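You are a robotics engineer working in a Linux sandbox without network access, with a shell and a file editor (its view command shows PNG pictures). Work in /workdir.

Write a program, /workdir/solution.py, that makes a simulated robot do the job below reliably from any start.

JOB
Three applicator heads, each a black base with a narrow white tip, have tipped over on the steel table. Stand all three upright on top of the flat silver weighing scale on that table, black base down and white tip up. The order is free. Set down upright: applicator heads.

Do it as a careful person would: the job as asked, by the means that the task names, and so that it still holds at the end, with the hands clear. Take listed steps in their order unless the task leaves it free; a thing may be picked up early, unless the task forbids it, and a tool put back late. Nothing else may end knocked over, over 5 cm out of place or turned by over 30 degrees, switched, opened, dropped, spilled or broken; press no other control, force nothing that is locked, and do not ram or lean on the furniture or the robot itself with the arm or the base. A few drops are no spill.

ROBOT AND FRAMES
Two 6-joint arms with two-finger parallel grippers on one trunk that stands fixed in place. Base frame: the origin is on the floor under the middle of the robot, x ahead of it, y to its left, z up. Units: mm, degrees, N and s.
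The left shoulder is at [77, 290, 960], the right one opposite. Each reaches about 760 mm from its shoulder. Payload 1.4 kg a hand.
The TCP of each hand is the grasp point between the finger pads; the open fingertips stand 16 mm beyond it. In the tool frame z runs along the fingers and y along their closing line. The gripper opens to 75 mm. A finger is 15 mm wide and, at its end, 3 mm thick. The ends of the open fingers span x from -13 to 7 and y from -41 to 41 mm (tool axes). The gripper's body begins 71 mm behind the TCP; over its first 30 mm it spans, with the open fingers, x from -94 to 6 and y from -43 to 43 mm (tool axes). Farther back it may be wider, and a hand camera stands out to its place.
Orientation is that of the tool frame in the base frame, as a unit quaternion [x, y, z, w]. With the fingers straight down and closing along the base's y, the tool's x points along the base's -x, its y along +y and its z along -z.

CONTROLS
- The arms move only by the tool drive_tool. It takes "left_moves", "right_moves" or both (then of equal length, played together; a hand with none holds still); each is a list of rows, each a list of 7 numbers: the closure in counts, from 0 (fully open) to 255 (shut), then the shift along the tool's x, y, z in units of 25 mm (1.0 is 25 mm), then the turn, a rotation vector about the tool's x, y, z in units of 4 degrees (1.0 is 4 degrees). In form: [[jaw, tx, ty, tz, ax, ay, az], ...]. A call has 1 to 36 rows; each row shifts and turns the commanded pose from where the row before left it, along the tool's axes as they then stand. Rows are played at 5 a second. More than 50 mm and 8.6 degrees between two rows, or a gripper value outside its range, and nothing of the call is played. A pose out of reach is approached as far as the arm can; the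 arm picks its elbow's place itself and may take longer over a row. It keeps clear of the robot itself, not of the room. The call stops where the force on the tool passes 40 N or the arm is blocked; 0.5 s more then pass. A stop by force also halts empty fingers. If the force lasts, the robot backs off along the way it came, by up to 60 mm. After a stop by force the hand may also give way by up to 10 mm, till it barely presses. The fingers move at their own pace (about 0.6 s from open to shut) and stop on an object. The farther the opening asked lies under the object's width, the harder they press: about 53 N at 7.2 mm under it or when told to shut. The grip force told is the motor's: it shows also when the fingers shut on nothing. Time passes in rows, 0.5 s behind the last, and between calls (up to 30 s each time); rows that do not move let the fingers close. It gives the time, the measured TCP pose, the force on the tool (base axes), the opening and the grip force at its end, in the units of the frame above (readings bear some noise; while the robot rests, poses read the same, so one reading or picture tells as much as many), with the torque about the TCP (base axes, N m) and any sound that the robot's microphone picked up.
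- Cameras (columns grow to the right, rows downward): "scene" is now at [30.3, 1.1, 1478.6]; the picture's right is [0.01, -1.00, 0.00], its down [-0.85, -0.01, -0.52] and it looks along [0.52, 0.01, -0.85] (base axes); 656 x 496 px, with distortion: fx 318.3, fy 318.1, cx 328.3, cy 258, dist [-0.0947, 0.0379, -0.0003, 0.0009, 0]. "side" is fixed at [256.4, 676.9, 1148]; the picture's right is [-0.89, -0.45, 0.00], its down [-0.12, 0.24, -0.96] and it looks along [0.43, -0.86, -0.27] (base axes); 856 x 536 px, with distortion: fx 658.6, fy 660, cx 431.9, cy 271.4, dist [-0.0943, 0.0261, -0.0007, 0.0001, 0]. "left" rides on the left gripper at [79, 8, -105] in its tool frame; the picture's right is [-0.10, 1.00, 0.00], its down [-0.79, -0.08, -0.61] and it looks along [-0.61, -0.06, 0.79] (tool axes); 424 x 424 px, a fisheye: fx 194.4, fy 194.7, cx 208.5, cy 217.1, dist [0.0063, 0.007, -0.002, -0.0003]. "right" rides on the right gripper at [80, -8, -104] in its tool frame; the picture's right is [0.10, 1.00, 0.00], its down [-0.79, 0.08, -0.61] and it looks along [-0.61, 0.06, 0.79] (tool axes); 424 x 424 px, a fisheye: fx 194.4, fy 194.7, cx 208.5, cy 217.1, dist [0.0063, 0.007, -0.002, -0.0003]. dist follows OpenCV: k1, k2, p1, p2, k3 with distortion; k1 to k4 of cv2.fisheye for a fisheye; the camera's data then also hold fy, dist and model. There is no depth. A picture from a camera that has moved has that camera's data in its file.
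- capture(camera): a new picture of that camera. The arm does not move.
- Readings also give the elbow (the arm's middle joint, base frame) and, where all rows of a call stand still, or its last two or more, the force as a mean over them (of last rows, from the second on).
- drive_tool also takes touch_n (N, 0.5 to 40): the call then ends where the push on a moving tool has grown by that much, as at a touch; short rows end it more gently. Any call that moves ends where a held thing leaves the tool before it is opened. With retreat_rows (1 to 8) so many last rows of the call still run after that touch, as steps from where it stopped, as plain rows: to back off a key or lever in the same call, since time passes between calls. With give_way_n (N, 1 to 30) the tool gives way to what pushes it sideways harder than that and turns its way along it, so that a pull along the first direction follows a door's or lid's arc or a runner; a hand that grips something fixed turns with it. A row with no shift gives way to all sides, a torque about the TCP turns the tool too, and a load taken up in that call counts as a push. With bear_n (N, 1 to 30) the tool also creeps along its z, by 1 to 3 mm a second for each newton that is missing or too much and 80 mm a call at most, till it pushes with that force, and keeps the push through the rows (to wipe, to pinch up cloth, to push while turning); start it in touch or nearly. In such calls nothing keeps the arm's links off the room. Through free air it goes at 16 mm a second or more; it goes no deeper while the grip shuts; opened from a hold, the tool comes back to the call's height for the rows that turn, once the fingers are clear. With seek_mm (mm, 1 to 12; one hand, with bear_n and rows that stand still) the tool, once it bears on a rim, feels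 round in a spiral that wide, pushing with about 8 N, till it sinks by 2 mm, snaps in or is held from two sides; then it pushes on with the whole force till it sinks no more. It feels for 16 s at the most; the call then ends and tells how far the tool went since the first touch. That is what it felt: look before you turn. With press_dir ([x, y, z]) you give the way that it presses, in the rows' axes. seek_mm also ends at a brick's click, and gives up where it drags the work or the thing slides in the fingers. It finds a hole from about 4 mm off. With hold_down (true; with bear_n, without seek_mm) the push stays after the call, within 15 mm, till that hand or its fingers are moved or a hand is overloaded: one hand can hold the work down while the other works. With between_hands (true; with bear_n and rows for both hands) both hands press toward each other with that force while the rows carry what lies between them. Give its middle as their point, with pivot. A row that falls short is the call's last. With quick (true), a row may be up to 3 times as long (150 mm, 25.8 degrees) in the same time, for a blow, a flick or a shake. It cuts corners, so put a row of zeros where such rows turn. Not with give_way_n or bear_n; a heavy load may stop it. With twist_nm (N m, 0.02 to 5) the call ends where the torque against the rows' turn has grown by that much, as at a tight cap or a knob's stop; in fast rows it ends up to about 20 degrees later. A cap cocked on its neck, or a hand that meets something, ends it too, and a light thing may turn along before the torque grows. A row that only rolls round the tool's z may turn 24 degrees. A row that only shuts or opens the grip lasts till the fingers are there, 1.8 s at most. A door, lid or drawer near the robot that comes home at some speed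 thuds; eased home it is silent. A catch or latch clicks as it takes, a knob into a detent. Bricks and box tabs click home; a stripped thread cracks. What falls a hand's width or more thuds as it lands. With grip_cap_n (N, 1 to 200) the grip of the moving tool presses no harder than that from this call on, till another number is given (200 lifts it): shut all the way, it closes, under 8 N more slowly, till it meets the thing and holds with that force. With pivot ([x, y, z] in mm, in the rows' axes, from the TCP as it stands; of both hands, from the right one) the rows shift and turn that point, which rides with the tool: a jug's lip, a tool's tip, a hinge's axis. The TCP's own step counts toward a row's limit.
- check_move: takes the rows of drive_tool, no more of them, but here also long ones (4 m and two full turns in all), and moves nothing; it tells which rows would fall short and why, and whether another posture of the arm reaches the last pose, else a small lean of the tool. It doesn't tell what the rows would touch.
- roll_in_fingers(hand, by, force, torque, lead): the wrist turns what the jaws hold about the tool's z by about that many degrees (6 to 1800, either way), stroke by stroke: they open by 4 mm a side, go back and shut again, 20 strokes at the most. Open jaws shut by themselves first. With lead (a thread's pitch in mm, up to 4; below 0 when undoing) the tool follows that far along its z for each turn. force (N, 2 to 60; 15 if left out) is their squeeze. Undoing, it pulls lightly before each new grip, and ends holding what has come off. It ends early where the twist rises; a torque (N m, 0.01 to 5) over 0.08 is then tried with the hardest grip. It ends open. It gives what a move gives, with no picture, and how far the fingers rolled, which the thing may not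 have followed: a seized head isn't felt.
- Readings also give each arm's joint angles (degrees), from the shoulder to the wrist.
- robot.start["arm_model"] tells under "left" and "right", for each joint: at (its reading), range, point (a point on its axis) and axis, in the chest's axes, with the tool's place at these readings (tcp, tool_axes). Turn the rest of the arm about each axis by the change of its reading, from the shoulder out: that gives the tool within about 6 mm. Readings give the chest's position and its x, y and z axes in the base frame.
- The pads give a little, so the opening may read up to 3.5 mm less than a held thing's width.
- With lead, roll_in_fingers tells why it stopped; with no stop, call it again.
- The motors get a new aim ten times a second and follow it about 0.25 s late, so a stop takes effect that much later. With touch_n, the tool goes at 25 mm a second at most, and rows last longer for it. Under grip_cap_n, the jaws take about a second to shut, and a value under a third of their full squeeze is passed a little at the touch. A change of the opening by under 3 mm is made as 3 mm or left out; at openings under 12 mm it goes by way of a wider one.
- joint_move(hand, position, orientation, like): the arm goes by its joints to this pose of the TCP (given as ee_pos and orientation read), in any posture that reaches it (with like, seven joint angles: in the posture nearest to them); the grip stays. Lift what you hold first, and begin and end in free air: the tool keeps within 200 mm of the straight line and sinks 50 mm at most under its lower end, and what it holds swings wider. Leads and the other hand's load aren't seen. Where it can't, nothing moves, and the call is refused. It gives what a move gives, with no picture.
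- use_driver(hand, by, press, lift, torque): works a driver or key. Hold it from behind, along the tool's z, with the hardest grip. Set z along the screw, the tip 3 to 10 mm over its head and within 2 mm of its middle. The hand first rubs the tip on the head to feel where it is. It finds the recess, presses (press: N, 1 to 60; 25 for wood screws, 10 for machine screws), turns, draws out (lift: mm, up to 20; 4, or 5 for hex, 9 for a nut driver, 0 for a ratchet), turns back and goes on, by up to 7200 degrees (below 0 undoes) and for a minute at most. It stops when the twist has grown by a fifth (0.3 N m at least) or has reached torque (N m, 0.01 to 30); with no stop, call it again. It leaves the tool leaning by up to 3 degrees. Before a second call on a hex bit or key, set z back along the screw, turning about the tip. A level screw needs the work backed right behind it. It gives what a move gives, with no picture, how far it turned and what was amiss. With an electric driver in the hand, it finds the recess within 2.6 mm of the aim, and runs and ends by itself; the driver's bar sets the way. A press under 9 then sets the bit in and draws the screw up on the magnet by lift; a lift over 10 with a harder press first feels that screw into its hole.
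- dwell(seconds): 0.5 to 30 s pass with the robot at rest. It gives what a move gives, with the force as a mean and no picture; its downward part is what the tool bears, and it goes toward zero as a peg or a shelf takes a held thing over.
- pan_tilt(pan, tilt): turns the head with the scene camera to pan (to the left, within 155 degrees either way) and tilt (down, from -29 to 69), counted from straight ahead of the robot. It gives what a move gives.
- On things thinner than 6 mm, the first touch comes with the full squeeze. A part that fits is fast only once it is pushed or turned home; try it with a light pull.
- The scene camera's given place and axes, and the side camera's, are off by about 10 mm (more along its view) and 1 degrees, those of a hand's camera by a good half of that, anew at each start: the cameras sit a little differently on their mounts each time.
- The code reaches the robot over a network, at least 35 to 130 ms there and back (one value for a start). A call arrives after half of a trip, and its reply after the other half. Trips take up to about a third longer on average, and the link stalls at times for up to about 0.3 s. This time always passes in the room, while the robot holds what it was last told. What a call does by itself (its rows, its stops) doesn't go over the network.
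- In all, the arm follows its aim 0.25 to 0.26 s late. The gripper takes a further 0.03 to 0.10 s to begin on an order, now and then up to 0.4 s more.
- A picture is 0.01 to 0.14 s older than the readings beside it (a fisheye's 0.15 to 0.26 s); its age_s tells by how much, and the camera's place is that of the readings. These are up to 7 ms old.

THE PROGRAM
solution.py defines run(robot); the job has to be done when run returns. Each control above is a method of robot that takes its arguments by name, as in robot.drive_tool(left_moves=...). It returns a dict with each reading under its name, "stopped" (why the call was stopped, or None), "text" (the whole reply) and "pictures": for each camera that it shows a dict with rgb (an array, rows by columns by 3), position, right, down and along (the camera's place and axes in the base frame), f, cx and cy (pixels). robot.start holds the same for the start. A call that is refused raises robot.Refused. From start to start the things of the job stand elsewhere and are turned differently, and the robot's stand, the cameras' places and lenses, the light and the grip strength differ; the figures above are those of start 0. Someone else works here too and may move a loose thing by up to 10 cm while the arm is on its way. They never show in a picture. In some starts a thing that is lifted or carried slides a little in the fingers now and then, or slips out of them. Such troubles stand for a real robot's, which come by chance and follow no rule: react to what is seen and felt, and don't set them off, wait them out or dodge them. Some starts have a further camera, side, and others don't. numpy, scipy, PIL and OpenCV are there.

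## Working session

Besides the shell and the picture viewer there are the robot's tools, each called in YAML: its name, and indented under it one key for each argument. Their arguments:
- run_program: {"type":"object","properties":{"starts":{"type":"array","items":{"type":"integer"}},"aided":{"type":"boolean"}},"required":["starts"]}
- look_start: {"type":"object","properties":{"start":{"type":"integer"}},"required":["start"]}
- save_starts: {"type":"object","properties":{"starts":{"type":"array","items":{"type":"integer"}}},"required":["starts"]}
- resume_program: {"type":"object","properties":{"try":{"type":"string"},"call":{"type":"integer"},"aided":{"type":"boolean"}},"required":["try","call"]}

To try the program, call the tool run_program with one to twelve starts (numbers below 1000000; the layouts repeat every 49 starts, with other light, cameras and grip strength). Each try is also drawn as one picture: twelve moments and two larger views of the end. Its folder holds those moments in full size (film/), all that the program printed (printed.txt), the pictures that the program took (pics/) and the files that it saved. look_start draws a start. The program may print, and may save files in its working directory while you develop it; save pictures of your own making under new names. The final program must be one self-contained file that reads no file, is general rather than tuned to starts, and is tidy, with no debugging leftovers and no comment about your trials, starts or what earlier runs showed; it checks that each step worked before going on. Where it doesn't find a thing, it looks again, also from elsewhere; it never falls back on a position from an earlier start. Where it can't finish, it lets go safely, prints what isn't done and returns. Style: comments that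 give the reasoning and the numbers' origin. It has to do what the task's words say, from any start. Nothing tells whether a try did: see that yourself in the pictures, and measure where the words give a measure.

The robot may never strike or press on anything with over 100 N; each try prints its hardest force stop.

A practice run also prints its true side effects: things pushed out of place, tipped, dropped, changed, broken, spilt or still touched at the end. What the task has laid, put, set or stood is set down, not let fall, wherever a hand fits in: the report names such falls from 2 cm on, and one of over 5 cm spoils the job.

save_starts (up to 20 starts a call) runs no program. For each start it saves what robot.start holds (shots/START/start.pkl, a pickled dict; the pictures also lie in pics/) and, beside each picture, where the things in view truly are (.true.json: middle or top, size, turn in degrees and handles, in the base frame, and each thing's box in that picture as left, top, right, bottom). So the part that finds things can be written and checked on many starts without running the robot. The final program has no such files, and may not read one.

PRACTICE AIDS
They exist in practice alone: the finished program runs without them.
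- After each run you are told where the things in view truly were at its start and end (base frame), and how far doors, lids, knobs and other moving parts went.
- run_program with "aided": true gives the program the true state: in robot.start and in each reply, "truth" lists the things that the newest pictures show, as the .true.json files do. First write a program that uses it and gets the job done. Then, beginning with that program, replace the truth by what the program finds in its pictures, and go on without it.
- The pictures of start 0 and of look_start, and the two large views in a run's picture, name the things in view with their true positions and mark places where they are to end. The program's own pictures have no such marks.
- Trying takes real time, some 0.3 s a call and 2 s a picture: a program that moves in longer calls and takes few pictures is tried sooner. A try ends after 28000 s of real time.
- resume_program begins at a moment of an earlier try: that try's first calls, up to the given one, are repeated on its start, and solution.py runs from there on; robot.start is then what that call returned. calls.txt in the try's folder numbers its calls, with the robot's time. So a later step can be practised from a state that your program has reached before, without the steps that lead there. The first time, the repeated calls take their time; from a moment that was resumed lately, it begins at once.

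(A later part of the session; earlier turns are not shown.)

```bash
cd /workdir; cat src/c_plan.py
```

```text
# ------------------------------------------------------------------ planning

class Ground:
    """Heights of all that is on the table, widened by a margin, in one arm's frame."""

    def __init__(self, survey, offset, margin, without=None):
        z = np.where(MAP_POINTS[..., 0] > survey.edge - 15, TABLE, 0).astype(np.float32)
        z[survey.clutter] = TABLE + 20          # the things within reach are flatter than this
        z[MAP_X > survey.edge + BACK_ROW] = TABLE + 100
        z[footprint(survey.scale.corners()) > 0] = SCALE_TOP
        button = survey.scale.place(BUTTON + 16 * level(np.arange(0, 360, 30))[:, :2])
        z[footprint(button) > 0] = SCALE_TOP + 15       # 3 mm high, but it must not be touched
        for head in survey.heads:
            if head is not without:
                points = head.place(HEAD_POINTS)
                z = np.maximum(z, footprint(points) * np.float32(points[:, 2].max()))
        self.z, self.offset = cv2.dilate(z, disc(margin)), offset

    def gap(self, points):
        points = points - self.offset
        column, row = np.moveaxis(np.clip(cells(points), 0, [len(MAP_Y) - 1, len(MAP_X) - 1]), -1, 0)
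        return points[..., 2] - self.z[row, column]

    def clearance(self, p, R, points, sway=0.07):
        """Least gap under points that ride with the tool.

        The hand may be tilted by 4 degrees (0.07) more than is known, so parts far
        from the fingertips need a gap of their own.
        """
        lever = np.maximum(norm(points[:, ::2] - [0, 16]) - 30, 0)
        return (self.gap(p[..., None, :] + points @ np.swapaxes(R, -1, -2)) - sway * lever).min(-1)


@dataclass
class Grip:
    """A pose of the hand at a head, in level axes that have x along the head's heading."""
    p: np.ndarray
    R: np.ndarray
    opening: float
    width: float = 0.0      # what the fingers close on
    cost: float = 0.0

    def pose(self, head):
        """The closing line follows the head's lean; the tilt stays, as the reach depends on it."""
        lean, closing = np.array([-head.lean[1], head.lean[0], 0]), self.R[:, 1]
        turn = about(2, head.heading) @ rot(lean - dot(lean, closing) * closing)
        return head.spot + turn @ self.p, turn @ self.R

    def load(self, head):
        return Load(head, *self.pose(head))


@dataclass
class Load:
    """A head in the fingers, as it lay before a hand at this pose."""
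    head: Head
    p: np.ndarray
    R: np.ndarray

    def points(self, points=HEAD_POINTS[::8]):
        """Points of the head's own frame in tool axes."""
        return (self.head.place(points) - self.p) @ self.R

    def upright(self):
        """The tool's tilt at which the head stands plumb."""
        axis = self.points(UP) - self.points(0 * UP)
        return np.degrees(np.arctan2(-axis[0], -axis[2]))


def width_grip(turn, tilt, along, cost, lift=0.0):
    """Across the base: the pads' middle line crosses the base's widest level at along."""
    R = tool(turn, tilt)
    height = lift - min((R @ TIP_STRAIGHT)[2], (R @ TIP_FIN)[2])
    slide = (9 - height) / R[2, 2]
    p = along * level(0) - slide * R[:, 2]
    return Grip(np.r_[p[:2], height], R, 56, HEAD_WIDTH, cost)


def length_grip(turn, tilt):
    """End to end. The tip's end is 3.4 mm over the table, so its finger goes 6 degrees lower."""
    R = about(1, 6) @ tool(turn, tilt)
    short = 7 - tilt / 14       # the middle of what a tilted pad offers at that height
    p = -short * level(turn) + 2.7 * UP - R @ TIP_STRAIGHT
    return Grip(p, R, 60, HEAD_LENGTH, 6 + (tilt / 13) ** 2)


# To stand a head up, the tilts at taking and at setting down must add up to about 99
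# degrees. The fins' roots allow 35 for the first. Along -12 the pads cover the ring
# but end 1 mm short of the base's face, so that the base, and not a finger, lands first.
STAND_GRIPS = [width_grip(skew, -tilt, -12, abs(skew) + 35 - tilt)
               for tilt in (35, 32) for skew in (0, 4, -4, 8, -8)]
UPRIGHT_GRIPS = [width_grip(turn + skew, tilt, 0, abs(skew) + 0.1 * abs(tilt - 50), lift=3)
                 for turn in (0, 180) for skew in (0, 10, -10, 20, -20) for tilt in (50, 45, 35, 20)]
FETCH_GRIPS = ([width_grip(turn + skew, tilt, -14, 0.4 * abs(skew) + 0.05 * abs(tilt))
                for turn in (0, 180) for skew in (0, 10, -10) for tilt in (-25, -10, 5, 20, 30, 40)]
               + [length_grip(turn, tilt) for turn in (90, -90) for tilt in (0, 10, 15, 20, 25, 30, 34)])


class Planner:
    """Finds the hand poses for one arm that are in reach and clear of all else.

    A closer look shifts a head by some millimetres, so plans leave that much to spare
    in reach, joint range and room. A snug planner, the last resort, leaves next to none.
    """

    def __init__(self, hand, survey, offset, without=None, snug=False):
        self.hand, self.survey, self.offset, self.snug = hand, survey, offset, snug
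        self.tight, self.wide = (Ground(survey, offset, margin, without) for margin in (2 if snug else 6, 16))
        self.table = TABLE + offset[2]
        self.edge = survey.edge + offset[0]

    def strain(self, p, R, hand=None, stretch=False):
        """A cost that rises near the arm's limits and is infinite beyond them."""
        q, span = inverse(hand or self.hand, p, R)
        room = np.minimum(q - JOINT_MIN, JOINT_MAX - q).min(-1)
        cost = 0.25 * np.maximum(span - 470, 0) + 0.6 * np.maximum(18 - room, 0)
        spare = np.minimum(MAX_SPAN - span, 1.5 * room)
        return np.where(spare > (3 if stretch or self.snug else 9), cost, np.inf)

    def cost(self, p, R, points, sway=0.07, **limits):
        """Strain of poses, plus a cost for close quarters; infinite where something is hit."""
        cost = self.strain(p, R, **limits)
        ok = np.isfinite(cost)
        for ground, penalty in ((self.tight, np.inf), (self.wide, 5)):
            cost[ok] += np.where(ground.clearance(p[ok], R[ok], points, sway) < -1, penalty, 0)
        return cost

    def grip_cost(self, grip, spots, headings):
        p, R = grip.pose(Head(np.atleast_2d(spots), np.atleast_1d(headings)))
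        # Over the table's rounded edge a fingertip sinks below the top, and catches as it shuts.
        over = self.edge + 14 - (p + 16 * R[..., 2] - grip.opening / 2 * np.abs(R[..., 1]))[:, 0]
        return (grip.cost + self.cost(p, R, hand_points(grip.opening))
                + np.where(over > 0, 2 * over if self.snug else np.inf, 0))

    def stand(self, head):
        """The best grip from which a head can be set upright, or None."""
        grips = UPRIGHT_GRIPS if head.standing else STAND_GRIPS
        costs = [self.grip_cost(grip, head.spot, head.heading)[0] for grip in grips]
        return (grips[np.argmin(costs)],) if np.isfinite(min(costs)) else None

    def fetch(self, head, held_by=None):
        """A grip, and another place and heading on the table at which the head can be stood up.

        Failing that, one from which a second grip can take it to such a place.
        """
        taking = [(self.grip_cost(grip, head.spot, head.heading)[0], grip) for grip in FETCH_GRIPS]
        taking = [(0, held_by)] if held_by else [(cost, grip) for cost, grip in taking if np.isfinite(cost)]
        if head.standing or not taking:
            return None
        axes = (self.edge + np.arange(28, 150, 11.0), SIDE[self.hand] * np.arange(-40, 420, 12.0),
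                np.arange(0, 360, 7.5))
        x, y, headings = grid(*axes)
        spots = np.c_[x, y, np.full(len(x), self.table)]
        outline = Head(np.zeros(3), -90.0).place(HEAD_POINTS[::16])
        lying = spots[:, None] + outline @ about(2, -90 - headings)
        lodging = np.where(self.wide.gap(lying).min(1) > -2, 0, np.inf)
        lodging += 0.3 * np.maximum(self.edge + 75 - x, 0)      # what slips by the edge may fall off
        lodging[(norm(spots - head.spot) < 20) & (np.abs(wrap(headings - head.heading)) < 20)] = np.inf

        def costs(grip, wanted):
            cost, ok = np.full(len(x), np.inf), np.isfinite(wanted)
            cost[ok] = self.grip_cost(grip, spots[ok], headings[ok])
            return cost

        def best_move(onward):
            # A head lands up to a grid step off its goal, so the neighbours should do as well.
            stuck = uniform_filter(np.isinf(onward).reshape([len(axis) for axis in axes]) * 1.0, 3,
                                   mode=("nearest", "nearest", "wrap")).ravel()
            value = onward + 25 * stuck + lodging + 0.02 * norm(spots - head.spot)
            value[np.argsort(value)[1500:]] = np.inf
            totals = np.array([cost + value + 0.5 * (costs(grip, value) - grip.cost) for cost, grip in taking])
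            k, i = np.unravel_index(totals.argmin(), totals.shape)
            return (taking[k][1], Head(spots[i], headings[i])) if np.isfinite(totals[k, i]) else None

        standing = costs(STAND_GRIPS[0], lodging)
        plan = best_move(standing)
        if not plan:
            second = [(costs(grip, lodging), (costs(grip, standing) + standing + lodging).min()) for grip in FETCH_GRIPS]
            plan = best_move(np.min([cost + onward for cost, onward in second], 0))
        return plan

    def drag(self, head):
        """A pose for the shut fingers on top of a head, and the way to draw it in; or None.

        Rolled on its side, the hand can lean far enough to reach 100 mm beyond a good pinch.
        The fingertip passes the head's crest by 14 mm, so that it hooks the far slope.
        """
        front = max(self.edge + 60, 565)        # every grip reaches this far
        veers = [0, 12, -12, 24, -24] + [50, -50, 80, -80] * self.snug      # sideways, to free a hemmed-in head
        turn, tilt, roll, veer, end = grid(np.arange(-60, 61, 10), [42, 48, 54, 57, 60, 63, 66], [85, -85],
                                           veers, front + np.array([-12, 0, 25]))
        azimuth = bearing(self.hand, head.spot) + turn
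        back = -level(azimuth + veer)
        length = np.clip((head.spot[0] - end) / np.maximum(-back[:, 0], 0.3), 35, 200)
        inset, start = self.survey.scale.inset, head.spot - self.offset
        if inset(start) > 0:        # a head that has toppled on the platter stays on it
            steps = np.arange(0, 200, 5.0)[:, None]
            length = np.minimum(length, (steps * (inset(start + steps[..., None] * back) > 28)).max(0))
        way = length[:, None] * back
        R = tool(azimuth, tilt, roll)
        # Were the fingertip to slide off, it would come down 10 mm lower.
        past, drop = (8, 3) if self.snug else (14, 10)
        p = head.spot - 5 * level(head.heading) - past * back + 13 * UP - R @ [0, 0, 16]
        cost = (0.4 * tilt + 0.25 * np.abs(veer) + 0.05 * np.abs(wrap(2 * (azimuth - head.heading + 90)))
                + 0.03 * length + 0.1 * np.abs(head.spot[0] + way[:, 0] - front)
                + 3 * (dot(R[..., 0], level(head.heading)) > 0))     # the straight edge belongs at the base
        cost[(length < (20 if self.snug else 45)) | (head.spot[0] + way[:, 0] < self.edge + 40)] = np.inf
        outline, hand_cost = head.place(HEAD_POINTS[::8]), np.zeros(len(cost))
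        for f in np.linspace(0, 1, 7):
            ok = np.isfinite(cost + hand_cost)
            here = self.cost(p[ok] + f * way[ok] - drop * UP, R[ok], hand_points(0), stretch=True)
            blocked = (self.tight.gap(outline + f * way[ok, None]).min(1) < -2) & (f > 0)
            hand_cost[ok] = np.maximum(hand_cost[ok], np.where(blocked, np.inf, here))
        # Fingers must fit round it afterwards.
        halo = head.spot + 32 * level(np.arange(0, 360, 30))
        cost += hand_cost + 10 * (self.wide.gap(halo + way[:, None]).min(1) < -2)
        i, undo = cost.argmin(), about(2, -head.heading)
        return (Grip(undo @ (p[i] - head.spot), undo @ R[i], 0), way[i]) if np.isfinite(cost[i]) else None

    def stands(self, hand, load):
        """For each spot on the platter the best pose that sets a held head upright there."""
        scale = self.survey.scale
        local = np.c_[tuple(grid(np.arange(-80, 81, 10.0), np.arange(-55, 56, 10.0)))]
        spots = scale.place(local[norm(local - BUTTON) > 48]) + self.offset
        i, turn, lean = grid(np.arange(len(spots)), [0, 15, -15, 30, -30], [3, 6, 9, 12])
        lean = lean - 6 * load.head.standing
        azimuth = bearing(hand, spots[i]) + turn
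        R = tool(azimuth, load.upright() - lean)
        held = load.points(np.vstack([np.zeros(3), RING[::2]]))
        p = spots[i] - R @ held[0]
        p[:, 2] = spots[i, 2] - (R[:, 2] @ held.T).min(1)
        inset = scale.inset(spots[i] - self.offset)
        # The hand's tilt isn't measured here, so the camera keeps more room under it.
        cost = (self.cost(p, R, np.vstack([hand_points(50)[::-2], held[::4]]), 0.11, hand=hand)
                + 0.7 * np.abs(lean) + 0.06 * np.abs(turn) + np.maximum(55 - inset, 0) ** 2 / 30
                + 6 * (scale.local(spots[i] - self.offset)[:, 0] > 55))      # leave the display free
        best = cost.reshape(len(spots), -1).argmin(1) + np.arange(len(spots)) * (len(i) // len(spots))
        best = best[np.isfinite(cost[best])]
        return cost[best], spots[i[best]], azimuth[best], p[best], R[best]

    def set_up(self, load, later_hands):
        """Where to stand this head so that the hands which follow have room too.

        Returns the spot and the hand's pose, or None.
        """
        mine = self.stands(self.hand, load)
        if not len(mine[0]):
            return None
        later = [self.stands(hand, STAND_GRIPS[0].load(Head(np.zeros(3), 0.0))) for hand in later_hands]
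        options = [mine] + [option for option in later if len(option[0])]
        index = np.ix_(*[np.arange(len(option[0])) for option in options])

        def crowding(standing, spots, azimuths):
            """Cost of a head that stands near the fingers' way to a spot (they span +-30 mm)."""
            ahead, aside = dot(standing - spots, level(azimuths)), dot(standing - spots, level(azimuths + 90))
            room = np.hypot(np.maximum(ahead - 8, 0), np.maximum(np.abs(aside) - np.clip(30 - ahead / 3, 30, 50), 0))
            return np.maximum(55 - room, 0) ** 2 / 30 + 200 * (room < 26)

        total = 0
        for j, (cost, spots, azimuths, _, _) in enumerate(options):
            before = [other.spot + self.offset for other in self.survey.done]
            before += [options[k][1][index[k]] for k in range(j)]
            total = total + cost[index[j]] + sum(crowding(at, spots[index[j]], azimuths[index[j]]) for at in before)
        best = np.unravel_index(total.argmin(), total.shape)[0]
        return [mine[column][best] for column in (1, 3, 4)]
```

```bash
cd /workdir; cat src/d_arm.py src/z_debug.py
```

```text
# -------------------------------------------------------------------- motion

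# Friction holds each joint back by about this much, which comes to +-10 mm at the fingers.
FRICTION = np.array([0.15, 0.9, 0.7, 0.55, 0.4, 0.33])
GRIP_N = 15     # ample for so light a thing, and too little to flick it away


class Arm:
    """One arm with its hand camera. Poses are those read; what it sees is placed by them too."""

    def __init__(self, robot, hand):
        self.robot, self.hand = robot, hand
        self.read(robot.start)
        self.aim = self.p, self.R   # rows are steps from the pose last commanded
        self.jaw = 0.0
        self.lead_up, self.lead_down = FRICTION.copy(), -FRICTION
        picture = robot.start["pictures"].get(hand) or self.capture()
        self.mount = calibrate_mount(View(picture).moved(self.R.T, -self.R.T @ self.p), self.opening)

    def read(self, reply):
        self.p = np.array(reply[self.hand + "_ee_pos"], float)
        self.R = Rotation.from_quat(reply[self.hand + "_orientation"]).as_matrix()
        self.q = inverse(self.hand, self.p, self.R)[0]
        self.opening = reply[self.hand + "_grip_width"]

    def joints(self, p, R):
        return np.clip(inverse(self.hand, p, R)[0], JOINT_MIN + 2, JOINT_MAX - 2)

    def capture(self):
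        return self.robot.capture(camera=self.hand)["pictures"][self.hand]

    def tool_view(self):
        """A new picture, in tool axes."""
        view = View(self.capture())
        view.p, view.R = self.mount.p, self.mount.R
        view.hide_hand(self.opening)
        return view

    def view(self):
        return self.tool_view().moved(self.R, self.p)

    def play(self, poses):
        """Command a list of poses, a row each; steps over the limit for a row are split."""
        rows, aims = [], []
        p0, R0 = self.aim
        for p1, R1 in poses:
            turn = rotvec(R0.T @ R1)
            n = int(max(norm(p1 - p0) / 48, norm(turn) / 8.4)) + 1
            shift, step = (p1 - p0) / n, rot(turn / n)
            for _ in range(n):
                rows.append([self.jaw, *map(float, R0.T @ shift / 25), *map(float, turn / n / 4)])
                p0, R0 = p0 + shift, R0 @ step
                aims.append((p0, R0))
        for i in range(0, len(rows), 36):
            reply = self.robot.drive_tool(**{self.hand + "_moves": rows[i:i + 36]}, grip_cap_n=GRIP_N)
            self.read(reply)
            self.aim = aims[i:i + 36][-1]
            if reply["stopped"]:
                self.aim = self.p, self.R
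                raise Setback(f"the {self.hand} arm stopped: {reply['stopped']}")

    def follow(self, path, step, learn=True):
        """Play a finely sampled joint path at up to step mm a row, easing in and out.

        Each joint is commanded ahead of its path by its friction. After a move in free
        air that lead is set to what the joint did lag.
        """
        p, R = forward(self.hand, path)
        turns = norm(rotvec(np.swapaxes(R[:-1], 1, 2) @ R[1:]))
        rows = np.r_[0, np.cumsum(np.maximum(norm(np.diff(p, axis=0)) / step, turns / 7) + 1e-9)]
        t = np.linspace(0, 1, int(1.4 * rows[-1]) + 3)
        t = (0.35 * t + 0.65 * (1 - np.cos(np.pi * t)) / 2) * rows[-1]
        path = np.stack([np.interp(t, rows, joint) for joint in path.T], 1)
        lead = inverse(self.hand, *self.aim)[0] - self.q
        aims = []
        for q, dq in zip(path[1:], np.diff(path, axis=0)):
            lead = lead + np.minimum(np.abs(dq) / 0.08, 1) * (np.where(dq > 0, self.lead_up, self.lead_down) - lead)
            aims.append(forward(self.hand, q + lead))
        self.play(aims + aims[-1:])
        if learn:
            lag, last = np.clip(path[-1] + lead - self.q, -2.5, 2.5), path[-1] - path[-min(len(path), 5)]
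            self.lead_up += 0.6 * (last > 0.4) * (lag - self.lead_up)
            self.lead_down += 0.6 * (last < -0.4) * (lag - self.lead_down)

    def line(self, p, R, step=10, learn=True, start=None):
        """Go straight to a pose, from where the hand is or, in touch, from the last goal."""
        p0, R0 = (self.p, self.R) if start is None else (start, R)
        f = np.linspace(0, 1, 20)[:, None]
        self.follow(self.joints(p0 + f * (p - p0), rot(f * rotvec(R @ R0.T)) @ R0), step, learn)

    def travel(self, p, R, ground, load=None):
        """Swing by the joints to a pose, no higher than is needed to pass 18 mm over all things."""
        points = hand_points(max(self.opening, 75 * (1 - self.jaw / 255)))
        points = points if load is None else np.vstack([points, load])
        f = np.linspace(0, 1, 80)
        way, axes = forward(self.hand, self.q + f[:, None] * (self.joints(p, R) - self.q))
        ends = way[[0, -1]]
        way[:, 2] = np.interp(f, [0, 1], ends[:, 2])
        z = way[:, 2] + np.maximum(18 - ground.clearance(way, axes, points), 0)
        z = (z - 250 * np.abs(f - f[:, None])).max(1)       # ramps instead of steps
        way[:, 2] = np.minimum(np.maximum.accumulate(z), np.maximum.accumulate(z[::-1])[::-1])
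        path = self.joints(np.vstack([ends[0], way, ends[1]]), axes[np.r_[0, :len(f), -1]])
        self.follow(path, 40 if load is None else 25)

    def set_jaw(self, opening):
        """The opening for the rows to come."""
        self.jaw = 255 * (1 - opening / 75)

    def grip(self, opening):
        """Shut (which takes a second under the cap on the force) or open, and stay in place."""
        self.set_jaw(opening)
        self.play([self.aim] * (4 if opening else 7))

    def ease(self):
        """Stop pressing: aimed at where it is, the arm is held there by its friction."""
        self.play([(self.p, self.R)] * 2)

    def touch_down(self, p, R, above, below):
        """Lower in small steps past a pose till the hand stays behind; True if it met something.

        Friction alone can hold it for a step, but not for two with the goal well below it.
        The arm gives by 3 mm a newton, so this presses with some 4 N.
        """
        goal = p + above * UP
        self.line(goal, R)
        heights = [np.inf, self.p[2]]
        while goal[2] > p[2] - below:
            self.line(goal - 4 * UP, R, 5, learn=False, start=goal)
            goal = goal - 4 * UP
            heights.append(self.p[2])
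            if self.p[2] - goal[2] > (5 if heights[-3] - heights[-1] < 2 else 11):
                self.ease()
                return True
        return False




# ---- development logging
import pickle as _pk, time as _time
np.set_printoptions(precision=1, suppress=True, linewidth=220)
_S = dict(t=0, truth=None, snaps=[], n=0, setbacks=0)
_MAX_SETBACKS = 8
def _truth():
    return [(t['centre'], t['yaw'], t['tilt']) for t in _S['truth'] or [] if t['name'] == 'applicator head']
class _Robot:
    def __init__(s, robot): s._r = robot; s.start = robot.start; s.Refused = robot.Refused
    def __getattr__(s, name):
        f = getattr(s._r, name)
        def call(**kw):
            r = f(**kw); _S['n'] += 1
            _S['t'] = r.get('t', _S['t'])
            if r.get('pictures'): _S['truth'] = r.get('truth')
            if r.get('stopped'): _log('   STOP', r['stopped'])
            _snd = [l for l in r.get('text', '').split('\n') if 'sound' in l.lower() or 'heard' in l.lower()]
            if _snd: _log('   SOUND', _snd)
            _S['last'] = r
            return r
        return call
_print = print
_F = open('log.txt', 'w')
def _log(*a): _print(f"[{_S['n']:3d} {_S['t']:5.0f}]", *a, file=_F, flush=True)
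def print(*a): _log(*a); _print(_S['n'], *a)
def _h(h): return f"{h.spot} h{wrap(h.heading):.0f}{' STANDING' if h.standing else ' SIDE' if h.rest == 'side' else ''}"
def _wrap(owner, name, after=None, before=None):
    f = getattr(owner, name) if owner else globals()[name]
    def g(*a, **k):
        if before: before(*a, **k)
        r = f(*a, **k)
        if after: after(r, *a, **k)
        return r
    setattr(owner, name, g) if owner else globals().__setitem__(name, g)
def _moved(r, s, p, R, *a, **k):
    _log('     err', s.p - p, rotvec(s.R @ R.T), 'at', s.p, f'D{inverse(s.hand, s.p, s.R)[1]:.0f} w{s.opening:.1f}', 'F', np.array(_S['last'][s.hand + '_contact_force']))
_wrap(Arm, 'line', _moved); _wrap(Arm, 'travel', _moved)
_wrap(Arm, 'grip', lambda r, s, w: _log('   grip', round(w), '->', s.opening))
_wrap(Arm, 'touch_down', lambda r, s, p, *a: _log('   touch', r, s.p - p))
def _view(r, s):
    _S['snaps'].append(dict(n=_S['n'], hand=s.hand, p=s.p, R=s.R, w=s.opening, mount=(s.mount.p, s.mount.R), truth=_S['truth'], fits=[]))
_wrap(Arm, 'tool_view', _view)
def _fit(r, view, guess, *a, **k):
    if view.fisheye:
        h = r[1]
        _S['snaps'][-1]['fits'].append(dict(score=r[0], head=(h.spot, h.heading, h.rest, h.lean), guess=(guess.spot, guess.heading, guess.rest), cam=(view.p, view.R)))
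        _pk.dump(_S['snaps'], open('snaps.pkl', 'wb'))
        _log(f'   fit {r[0]:.2f}', _h(h), 'd', h.spot - guess.spot, 'lean', np.array(h.lean), _truth() or '')
_wrap(None, 'match_head', _fit)
_wrap(None, 'find_scale', lambda r, view, *a: _log(f"   scale {a[1:2]} {r[0]:.2f}", r[1].middle[:2], f'{wrap(r[1].heading):.0f}'))
_wrap(Job, 'take_survey', lambda r, s: s.survey and _log('SURVEY edge', s.survey.edge, [_h(h) + ' DONE' * (h in s.survey.done) for h in s.survey.heads], _truth() or ''))
_wrap(Job, 'inspect', lambda r, s, arm, seen: _log('  inspected', arm.hand, _h(r), 'offset', s.offset(arm.hand)))
def _g(g): return f"w{g.width} tilt{np.degrees(np.arccos(-g.R[2, 2])):.0f} cost{g.cost:.0f}"
_wrap(Job, 'stand', before=lambda s, arm, seen, h, g: _log('STAND', arm.hand, _g(g)))
_wrap(Job, 'fetch', before=lambda s, arm, seen, h, g, goal: _log('FETCH', arm.hand, _g(g), '->', _h(goal)))
_wrap(Job, 'drag', before=lambda s, arm, seen, h, g, way: _log('DRAG', arm.hand, _g(g), way))
_wrap(Job, 'come_down', lambda r, s, arm, h, g, *a: _log('  in place, miss', (arm.p - g.pose(r)[0]) @ about(2, r.heading)))
_wrap(Planner, 'set_up', lambda r, s, load, *a: r and _log('  spot', r[0], f'az{np.degrees(np.arctan2(r[2][1, 2], r[2][0, 2])):.0f} tilt{np.degrees(np.arccos(-r[2][2, 2])):.0f} of {load.upright():.0f} inset{s.survey.scale.inset(r[0] - s.offset):.0f}'))
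def _count(*a): _S['setbacks'] += 1
_wrap(Job, 'recover', before=_count)
_choose = Job.choose
Job.choose = lambda s: _choose(s) if _S['setbacks'] < _MAX_SETBACKS else None
_run = run
def run(robot):
    _run(_Robot(robot))
    _log('end')
```

```bash
cd /workdir; cat src/e_job.py
```

```text
# ------------------------------------------------------------------- the job

# (kind, snug), from the move that takes a head farthest and leaves the most to spare
MOVES = [(kind, snug) for snug in (False, True) for kind in ("stand", "fetch", "drag")]
CLEAR_VIEW = 0.66       # in clear view the scale scores over 0.8, and other places under 0.6


class Job:
    def __init__(self, robot):
        self.robot = robot
        self.arms = {hand: Arm(robot, hand) for hand in SIDE}
        self.offsets = {}       # for each arm: where it finds a thing, less where the scene camera does
        self.gaze = None
        self.survey = None
        self.stood = []         # (spot, leeway) of heads that a hand camera has seen standing
        self.attempts = []      # (head, hand, move); one that worked left the head lying otherwise
        self.put_back = None    # the hand's pose where it took what it holds

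    def offset(self, hand):
        """The level part is mostly the scene camera's error, so the other arm's is a fair first guess."""
        return self.offsets.get(hand, next(iter(self.offsets.values()), np.zeros(3)) * [1, 1, 0])

    def planner(self, hand, seen, snug=False):
        return Planner(hand, self.survey, self.offset(hand), seen, snug)

    def plan(self, move, hand, seen, head):
        kind, snug = move
        return getattr(self.planner(hand, seen, snug), kind)(head)

    def ground(self, arm, without=None):
        """The map for swings, with 18 mm to spare for the arm's lag."""
        return Ground(self.survey, self.offset(arm.hand), 18, without)

    def tried(self, head, hand, move):
        return sum(head.is_like(before) and (hand, move) == (by, made) for before, by, made in self.attempts)

    # Looking

    def scene_view(self, gaze=None):
        if gaze and gaze != self.gaze:
            self.robot.pan_tilt(pan=gaze[0], tilt=gaze[1])
            self.gaze = gaze
        return View(self.robot.capture(camera="scene")["pictures"]["scene"])

    def park(self, arm):
        """Hand up and out to the side, clear of the table and of the scene camera's view."""
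        p, R = np.array([300.0, 430.0 * SIDE[arm.hand], 970.0]), tool(20 * SIDE[arm.hand], 20)
        arm.set_jaw(0)      # shut fingers hide the least from the hand camera
        if self.survey:
            arm.travel(p, R, self.ground(arm))
        else:
            arm.line(p, R, 40)

    def take_survey(self):
        """Find scale and heads. Where one is missing, look again with the head turned, then with the hands."""
        survey = None
        for gaze in ((0, 48), (15, 52), (-15, 44), (0, 48)):
            view = self.scene_view(gaze)
            score, scale = find_scale(view)
            if score > CLEAR_VIEW:
                edge = find_front_edge(view)
                done = self.still_standing(view, scale)
                heads = (done + find_heads(view, scale, edge))[:HEADS]
                survey = Survey(scale, edge, find_clutter(view, scale, edge, heads), heads, done)
                if len(heads) == HEADS:
                    break
        if not survey:
            raise Setback("the scale is not in view")
        self.survey, self.stood = survey, [(head.spot, 8) for head in survey.done]
        for arm in self.arms.values():
            if len(survey.heads) < HEADS:
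                self.search(arm)

    def still_standing(self, view, scale):
        """The heads that a hand camera saw standing and that have not stirred since; they are masked.

        From afar, a head that lies with its tip away looks much like one that stands, and
        two that stand in line look like one that lies, so the scene camera only confirms.
        """
        done = []
        for spot, leeway in self.stood:
            score, head = match_head(view, Head(spot, 0.0, "base"), leeway - 2, 90)
            if score > 0.7 and norm(head.spot - spot) < leeway and scale.carries(head.spot):
                view.hide(head.place(HEAD_POINTS), 1)
                done.append(head)
        return done

    def search(self, arm):
        """Add to the survey the heads that a hand camera finds from above the table's front."""
        survey = self.survey
        p = np.array([survey.edge, 200.0 * SIDE[arm.hand], TABLE + 170])
        arm.travel(p, tool(bearing(arm.hand, p), 5), self.ground(arm))
        view = arm.view().moved(np.eye(3), -self.offset(arm.hand))
        self.park(arm)
        for head in find_heads(view, survey.scale, survey.edge):
            if len(survey.heads) < HEADS and all(norm(head.spot - other.spot) > 45 for other in survey.heads):
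                survey.heads.append(head)

    def note_standing(self, arm, head, seen):
        """Enter a head that stands on the platter in the survey; a hand's view of it is good to 25 mm."""
        head = head.shifted(-self.offset(arm.hand))
        head.spot[2] = SCALE_TOP
        self.survey.heads[self.survey.heads.index(seen)] = head
        self.stood.append((head.spot, 25))

    def go_to_look(self, arm, spot):
        """Put the hand short of a spot and beside it, so that both cameras see it."""
        p = spot + [-55, 85 * SIDE[arm.hand], 80]
        poses = [tool(bearing(arm.hand, p), tilt) for tilt in range(20, 56, 5)]
        R = next((R for R in poses if inverse(arm.hand, p, R)[1] < 495), poses[-1])
        arm.travel(p, R, self.ground(arm))

    def inspect(self, arm, seen):
        """Measure a surveyed head in the arm's frame, and with it the two frames' offset."""
        spot = seen.spot + self.offset(arm.hand)
        self.go_to_look(arm, spot)
        radius = 24 if arm.hand in self.offsets else 48
        score, head = identify_head(arm.view(), spot, radius)
        if score < 0.6 or norm(head.spot - spot) > radius + 24:
            raise Setback("the hand camera does not find the head")
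        # The offset holds only if nobody has moved the head since the survey.
        view = self.scene_view()
        if match_head(view, seen, 6, 0)[0] > 0.7:
            if head.standing == seen.standing:
                self.offsets[arm.hand] = head.spot - seen.spot
        elif self.tried(seen, arm.hand, "look") < 2:
            raise Setback("the head has been moved")
        self.follow_scale(view)
        return head

    def follow_scale(self, view):
        """Follow the scale if someone has moved it; False if it seems to have, but too much is hidden."""
        scale = self.survey.scale
        stay = find_scale(view, scale.middle, 6, scale.heading)[0]
        score, scale = find_scale(view, scale.middle, 130)
        if score > max(stay + 0.08, CLEAR_VIEW):
            self.survey.scale = scale
        return not stay + 0.08 < score <= CLEAR_VIEW

    # Moves

    def come_down(self, arm, head, grip, ground, height):
        """Bring the hand to a height over its pose at a head, looking and correcting on the way."""
        arm.set_jaw(grip.opening)
        p, R = grip.pose(head)
        arm.travel(p + 50 * UP, R, ground)
        best = 0
        for attempt in range(7):
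            view = arm.view()
            score, found = match_head(view, head, 15 if attempt else 24, 15)
            if score < 0.55:
                raise Setback("the head is not where it was")
            if score < best - 0.12:
                # The tip is lost in the hand's shadow. The base alone tells direction, but not distance.
                ray, change = found.place(8 * UP) - view.p, found.place(8 * UP) - head.place(8 * UP)
                found = head.shifted(change - ray * dot(change, ray) / dot(ray, ray))
            head, best = found, max(best, score)
            p, R = grip.pose(head)
            if norm(forward(arm.hand, arm.joints(p, R))[0] - p) > 3:
                raise Setback("the head is out of reach that way")
            miss = arm.p - p
            # Shutting centres the head along the closing line; across it the pads are narrow.
            across = np.cross(R[:, 1], UP)
            off = max(abs(dot(miss, across)) / 2.5, abs(dot(miss, np.cross(across, UP))) / 4) / (1 + attempt / 8)
            # A hand that is tilted a little more than it reads meets the table some millimetres early.
            if off < 1 and miss[2] < height + 3 + attempt:
                return head
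            if miss[2] < 12:        # fingertips on the table would stick: hop
                arm.line(arm.p + 10 * UP, R)
            if miss[2] > 35 or off > 2:
                arm.line(p + max(22, height) * UP, R)
            else:
                arm.line(p + (height + 7) * UP, R)
                arm.line(p + (height - 2) * UP, R, 5, learn=False)
        raise Setback("the fingers do not get into place")

    def pick(self, arm, head, grip, ground):
        """Take a head and lift it a little higher than the scale, which someone may push into its way."""
        head = self.come_down(arm, head, grip, ground, 0)
        arm.grip(0)
        self.put_back = arm.p, arm.R
        self.check_grip(arm, grip)
        load = Load(head, arm.p, arm.R)
        arm.line(arm.p + 26 * UP, arm.R)
        self.check_grip(arm, grip)
        return load

    def check_grip(self, arm, grip):
        """The pads give by up to 3.5 mm, and the neck is 3 mm slimmer than the ring."""
        if not grip.width - 6.5 < arm.opening < grip.width + 4:
            raise Setback(f"the head is not in the fingers as it should be (opening {arm.opening:.0f} mm)")

    def look_at_load(self, arm, load):
        """Measure a head in the fingers, where it may have slid or tipped.

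        A fit that takes the ring out from between the pads has caught on something behind it.
        """
        score, head = match_head(arm.tool_view().moved(load.R, load.p), load.head, 9, 0, pitch=10)
        now = replace(load, head=head)
        slid = now.points(8 * UP) - load.points(8 * UP)
        return now if score > 0.7 and norm(slid[::2]) < 6 else load

    def let_go(self, arm):
        """Open by 10 mm a side and draw the fingers back and up."""
        arm.grip(min(arm.opening + 20, 75))
        self.put_back = None
        arm.line(arm.p + 45 * UP - 30 * arm.R[:, 2], arm.R, 14)

    def stand(self, arm, seen, head, grip):
        later_hands = [self.hands_for(other)[0] for other in self.to_do() if other is not seen]

        def plan(load):
            found = self.planner(arm.hand, seen).set_up(load, later_hands)
            if not found:
                raise Setback("no free spot on the scale is in reach")
            return found

        def carry(height):
            spot, p, R = plan(load)
            arm.travel(p + height * UP, R, self.ground(arm, seen), load.points())
            self.check_grip(arm, grip)
            return spot, p, R

        plan(grip.load(head))
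        load = self.pick(arm, head, grip, self.ground(arm, seen))
        self.follow_scale(self.scene_view())
        carry(26)
        if not self.follow_scale(self.scene_view()):       # get the hand out of the way and see
            arm.travel(load.p + 26 * UP, load.R, self.ground(arm, seen), load.points())
            self.follow_scale(self.scene_view())
            carry(26)
        load = self.look_at_load(arm, load)
        spot, p, R = carry(26)
        if not arm.touch_down(p, R, 18, 26):
            raise Setback("the scale is not under the head")
        self.check_grip(arm, grip)
        spot = spot + arm.p - p
        self.let_go(arm)
        score, stood = identify_head(arm.view(), spot, 21)
        if score < 0.55 or not stood.standing:
            raise Setback("the head was not seen to stay upright")
        self.note_standing(arm, stood, seen)

    def fetch(self, arm, seen, head, grip, goal):
        load = self.pick(arm, head, grip, self.ground(arm, seen))
        for _ in range(3):
            p, R = grip.pose(goal.shifted(load.head.spot - head.spot))     # the close look is the better one
            arm.travel(p + 28 * UP, R, self.ground(arm, seen), load.points())
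            self.check_grip(arm, grip)
            scale = self.survey.scale
            self.follow_scale(self.scene_view())
            if self.survey.scale is scale:
                break
            plans = (self.planner(arm.hand, seen, snug).fetch(head, grip) for snug in (False, True))
            goal = next(filter(None, plans), (grip, head))[1]
        if not arm.touch_down(p, R, 10, 28):
            raise Setback("the table is not under the head")
        self.let_go(arm)

    def drag(self, arm, seen, head, grip, way):
        p, R = grip.pose(self.come_down(arm, head, grip, self.ground(arm, seen), 20))
        pressed = p - 15 * UP       # about 5 N; and if the finger misses, it just meets the table
        arm.line(pressed, R, 6, learn=False)
        arm.line(pressed + way, R, 9, learn=False, start=pressed)
        arm.line(p + way + 45 * UP, R, 14, start=pressed + way)

    def advance(self, arm, seen):
        """Look at a head and make the best move; one that has failed twice here comes last."""
        self.attempts.append((seen, arm.hand, "look"))
        head = self.inspect(arm, seen)
        if head.standing and self.survey.scale.carries(head.spot - self.offset(arm.hand)):
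            return self.note_standing(arm, head, seen)
        for move in sorted(MOVES, key=lambda move: self.tried(seen, arm.hand, move) // 2):
            self.attempts.append((seen, arm.hand, move))
            plan = self.plan(move, arm.hand, seen, head)
            if plan:
                return getattr(self, move[0])(arm, seen, head, *plan)
        raise Setback("this arm has no way to move the head")

    def recover(self, arm):
        """Set down whatever is still held where it was taken, and get the fingers clear."""
        if self.put_back and arm.opening > 8:
            p, R = self.put_back
            if norm(arm.p - p) > 25:
                arm.travel(p + 28 * UP, R, self.ground(arm), np.array([[0, 0, 25.0]]))
            if norm(arm.p - p) > 3:
                arm.touch_down(p, R, 18, 28)
            self.let_go(arm)
        else:
            self.put_back = None
            arm.line(arm.p + 35 * UP, arm.R)

    # What to do next

    def hands_for(self, head):
        """Both hands, that of the head's side first."""
        return ("left", "right") if head.spot[1] > 30 else ("right", "left")

    def to_do(self):
        """One in the way on the platter goes first; then, side by side, the nearer before the farther."""
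        return sorted((head for head in self.survey.heads if head not in self.survey.done),
                      key=lambda head: (head.spot[2] < SCALE_TOP - 9, self.hands_for(head)[0] == "left", head.spot[0]))

    def choose(self):
        """The next head and the arm that has the best move for it, or None if all has been tried."""
        for patience in (2, 4):
            for head in self.to_do():
                hands = [hand for hand in self.hands_for(head) if self.tried(head, hand, "look") < 2 * patience]
                for move in MOVES:
                    for hand in hands:
                        if (self.tried(head, hand, move) < patience
                                and self.plan(move, hand, head, head.shifted(self.offset(hand)))):
                            return self.arms[hand], head
                # Seen from close by, there may be a way after all, or nothing left to do.
                if hands and self.tried(head, hands[0], "look") < patience / 2:
                    return self.arms[hands[0]], head
        return None

    def safely(self, action, *arguments):
        """Carry out an action; False if it did not work out."""
        try:
            action(*arguments)
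            return True
        except (Setback, self.robot.Refused) as setback:
            print(f"Setback: {setback}.")
            return False

    def insist(self, action, arm):
        """A stop, such as that for a lost load, can end the next call too: try three times."""
        return any(self.safely(action, arm) for _ in range(3))

    def work(self):
        for arm in self.arms.values():
            self.insist(self.park, arm)
        for _ in range(40):     # three moves a head are the most that a smooth run needs
            choice = self.safely(self.take_survey) and self.choose()
            if not choice:
                return
            arm, head = choice
            if not self.safely(self.advance, arm, head) and not self.insist(self.recover, arm):
                self.insist(self.let_go, arm)
            self.insist(self.park, arm)
        self.safely(self.take_survey)


def run(robot):
    job = Job(robot)
    job.work()
    done = len(job.survey.done) if job.survey else 0
    if done == HEADS:
        print("All three heads stand upright on the scale.")
    else:
        print(f"Not done: {HEADS - done} of the {HEADS} heads could not be stood upright on the scale.")
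```

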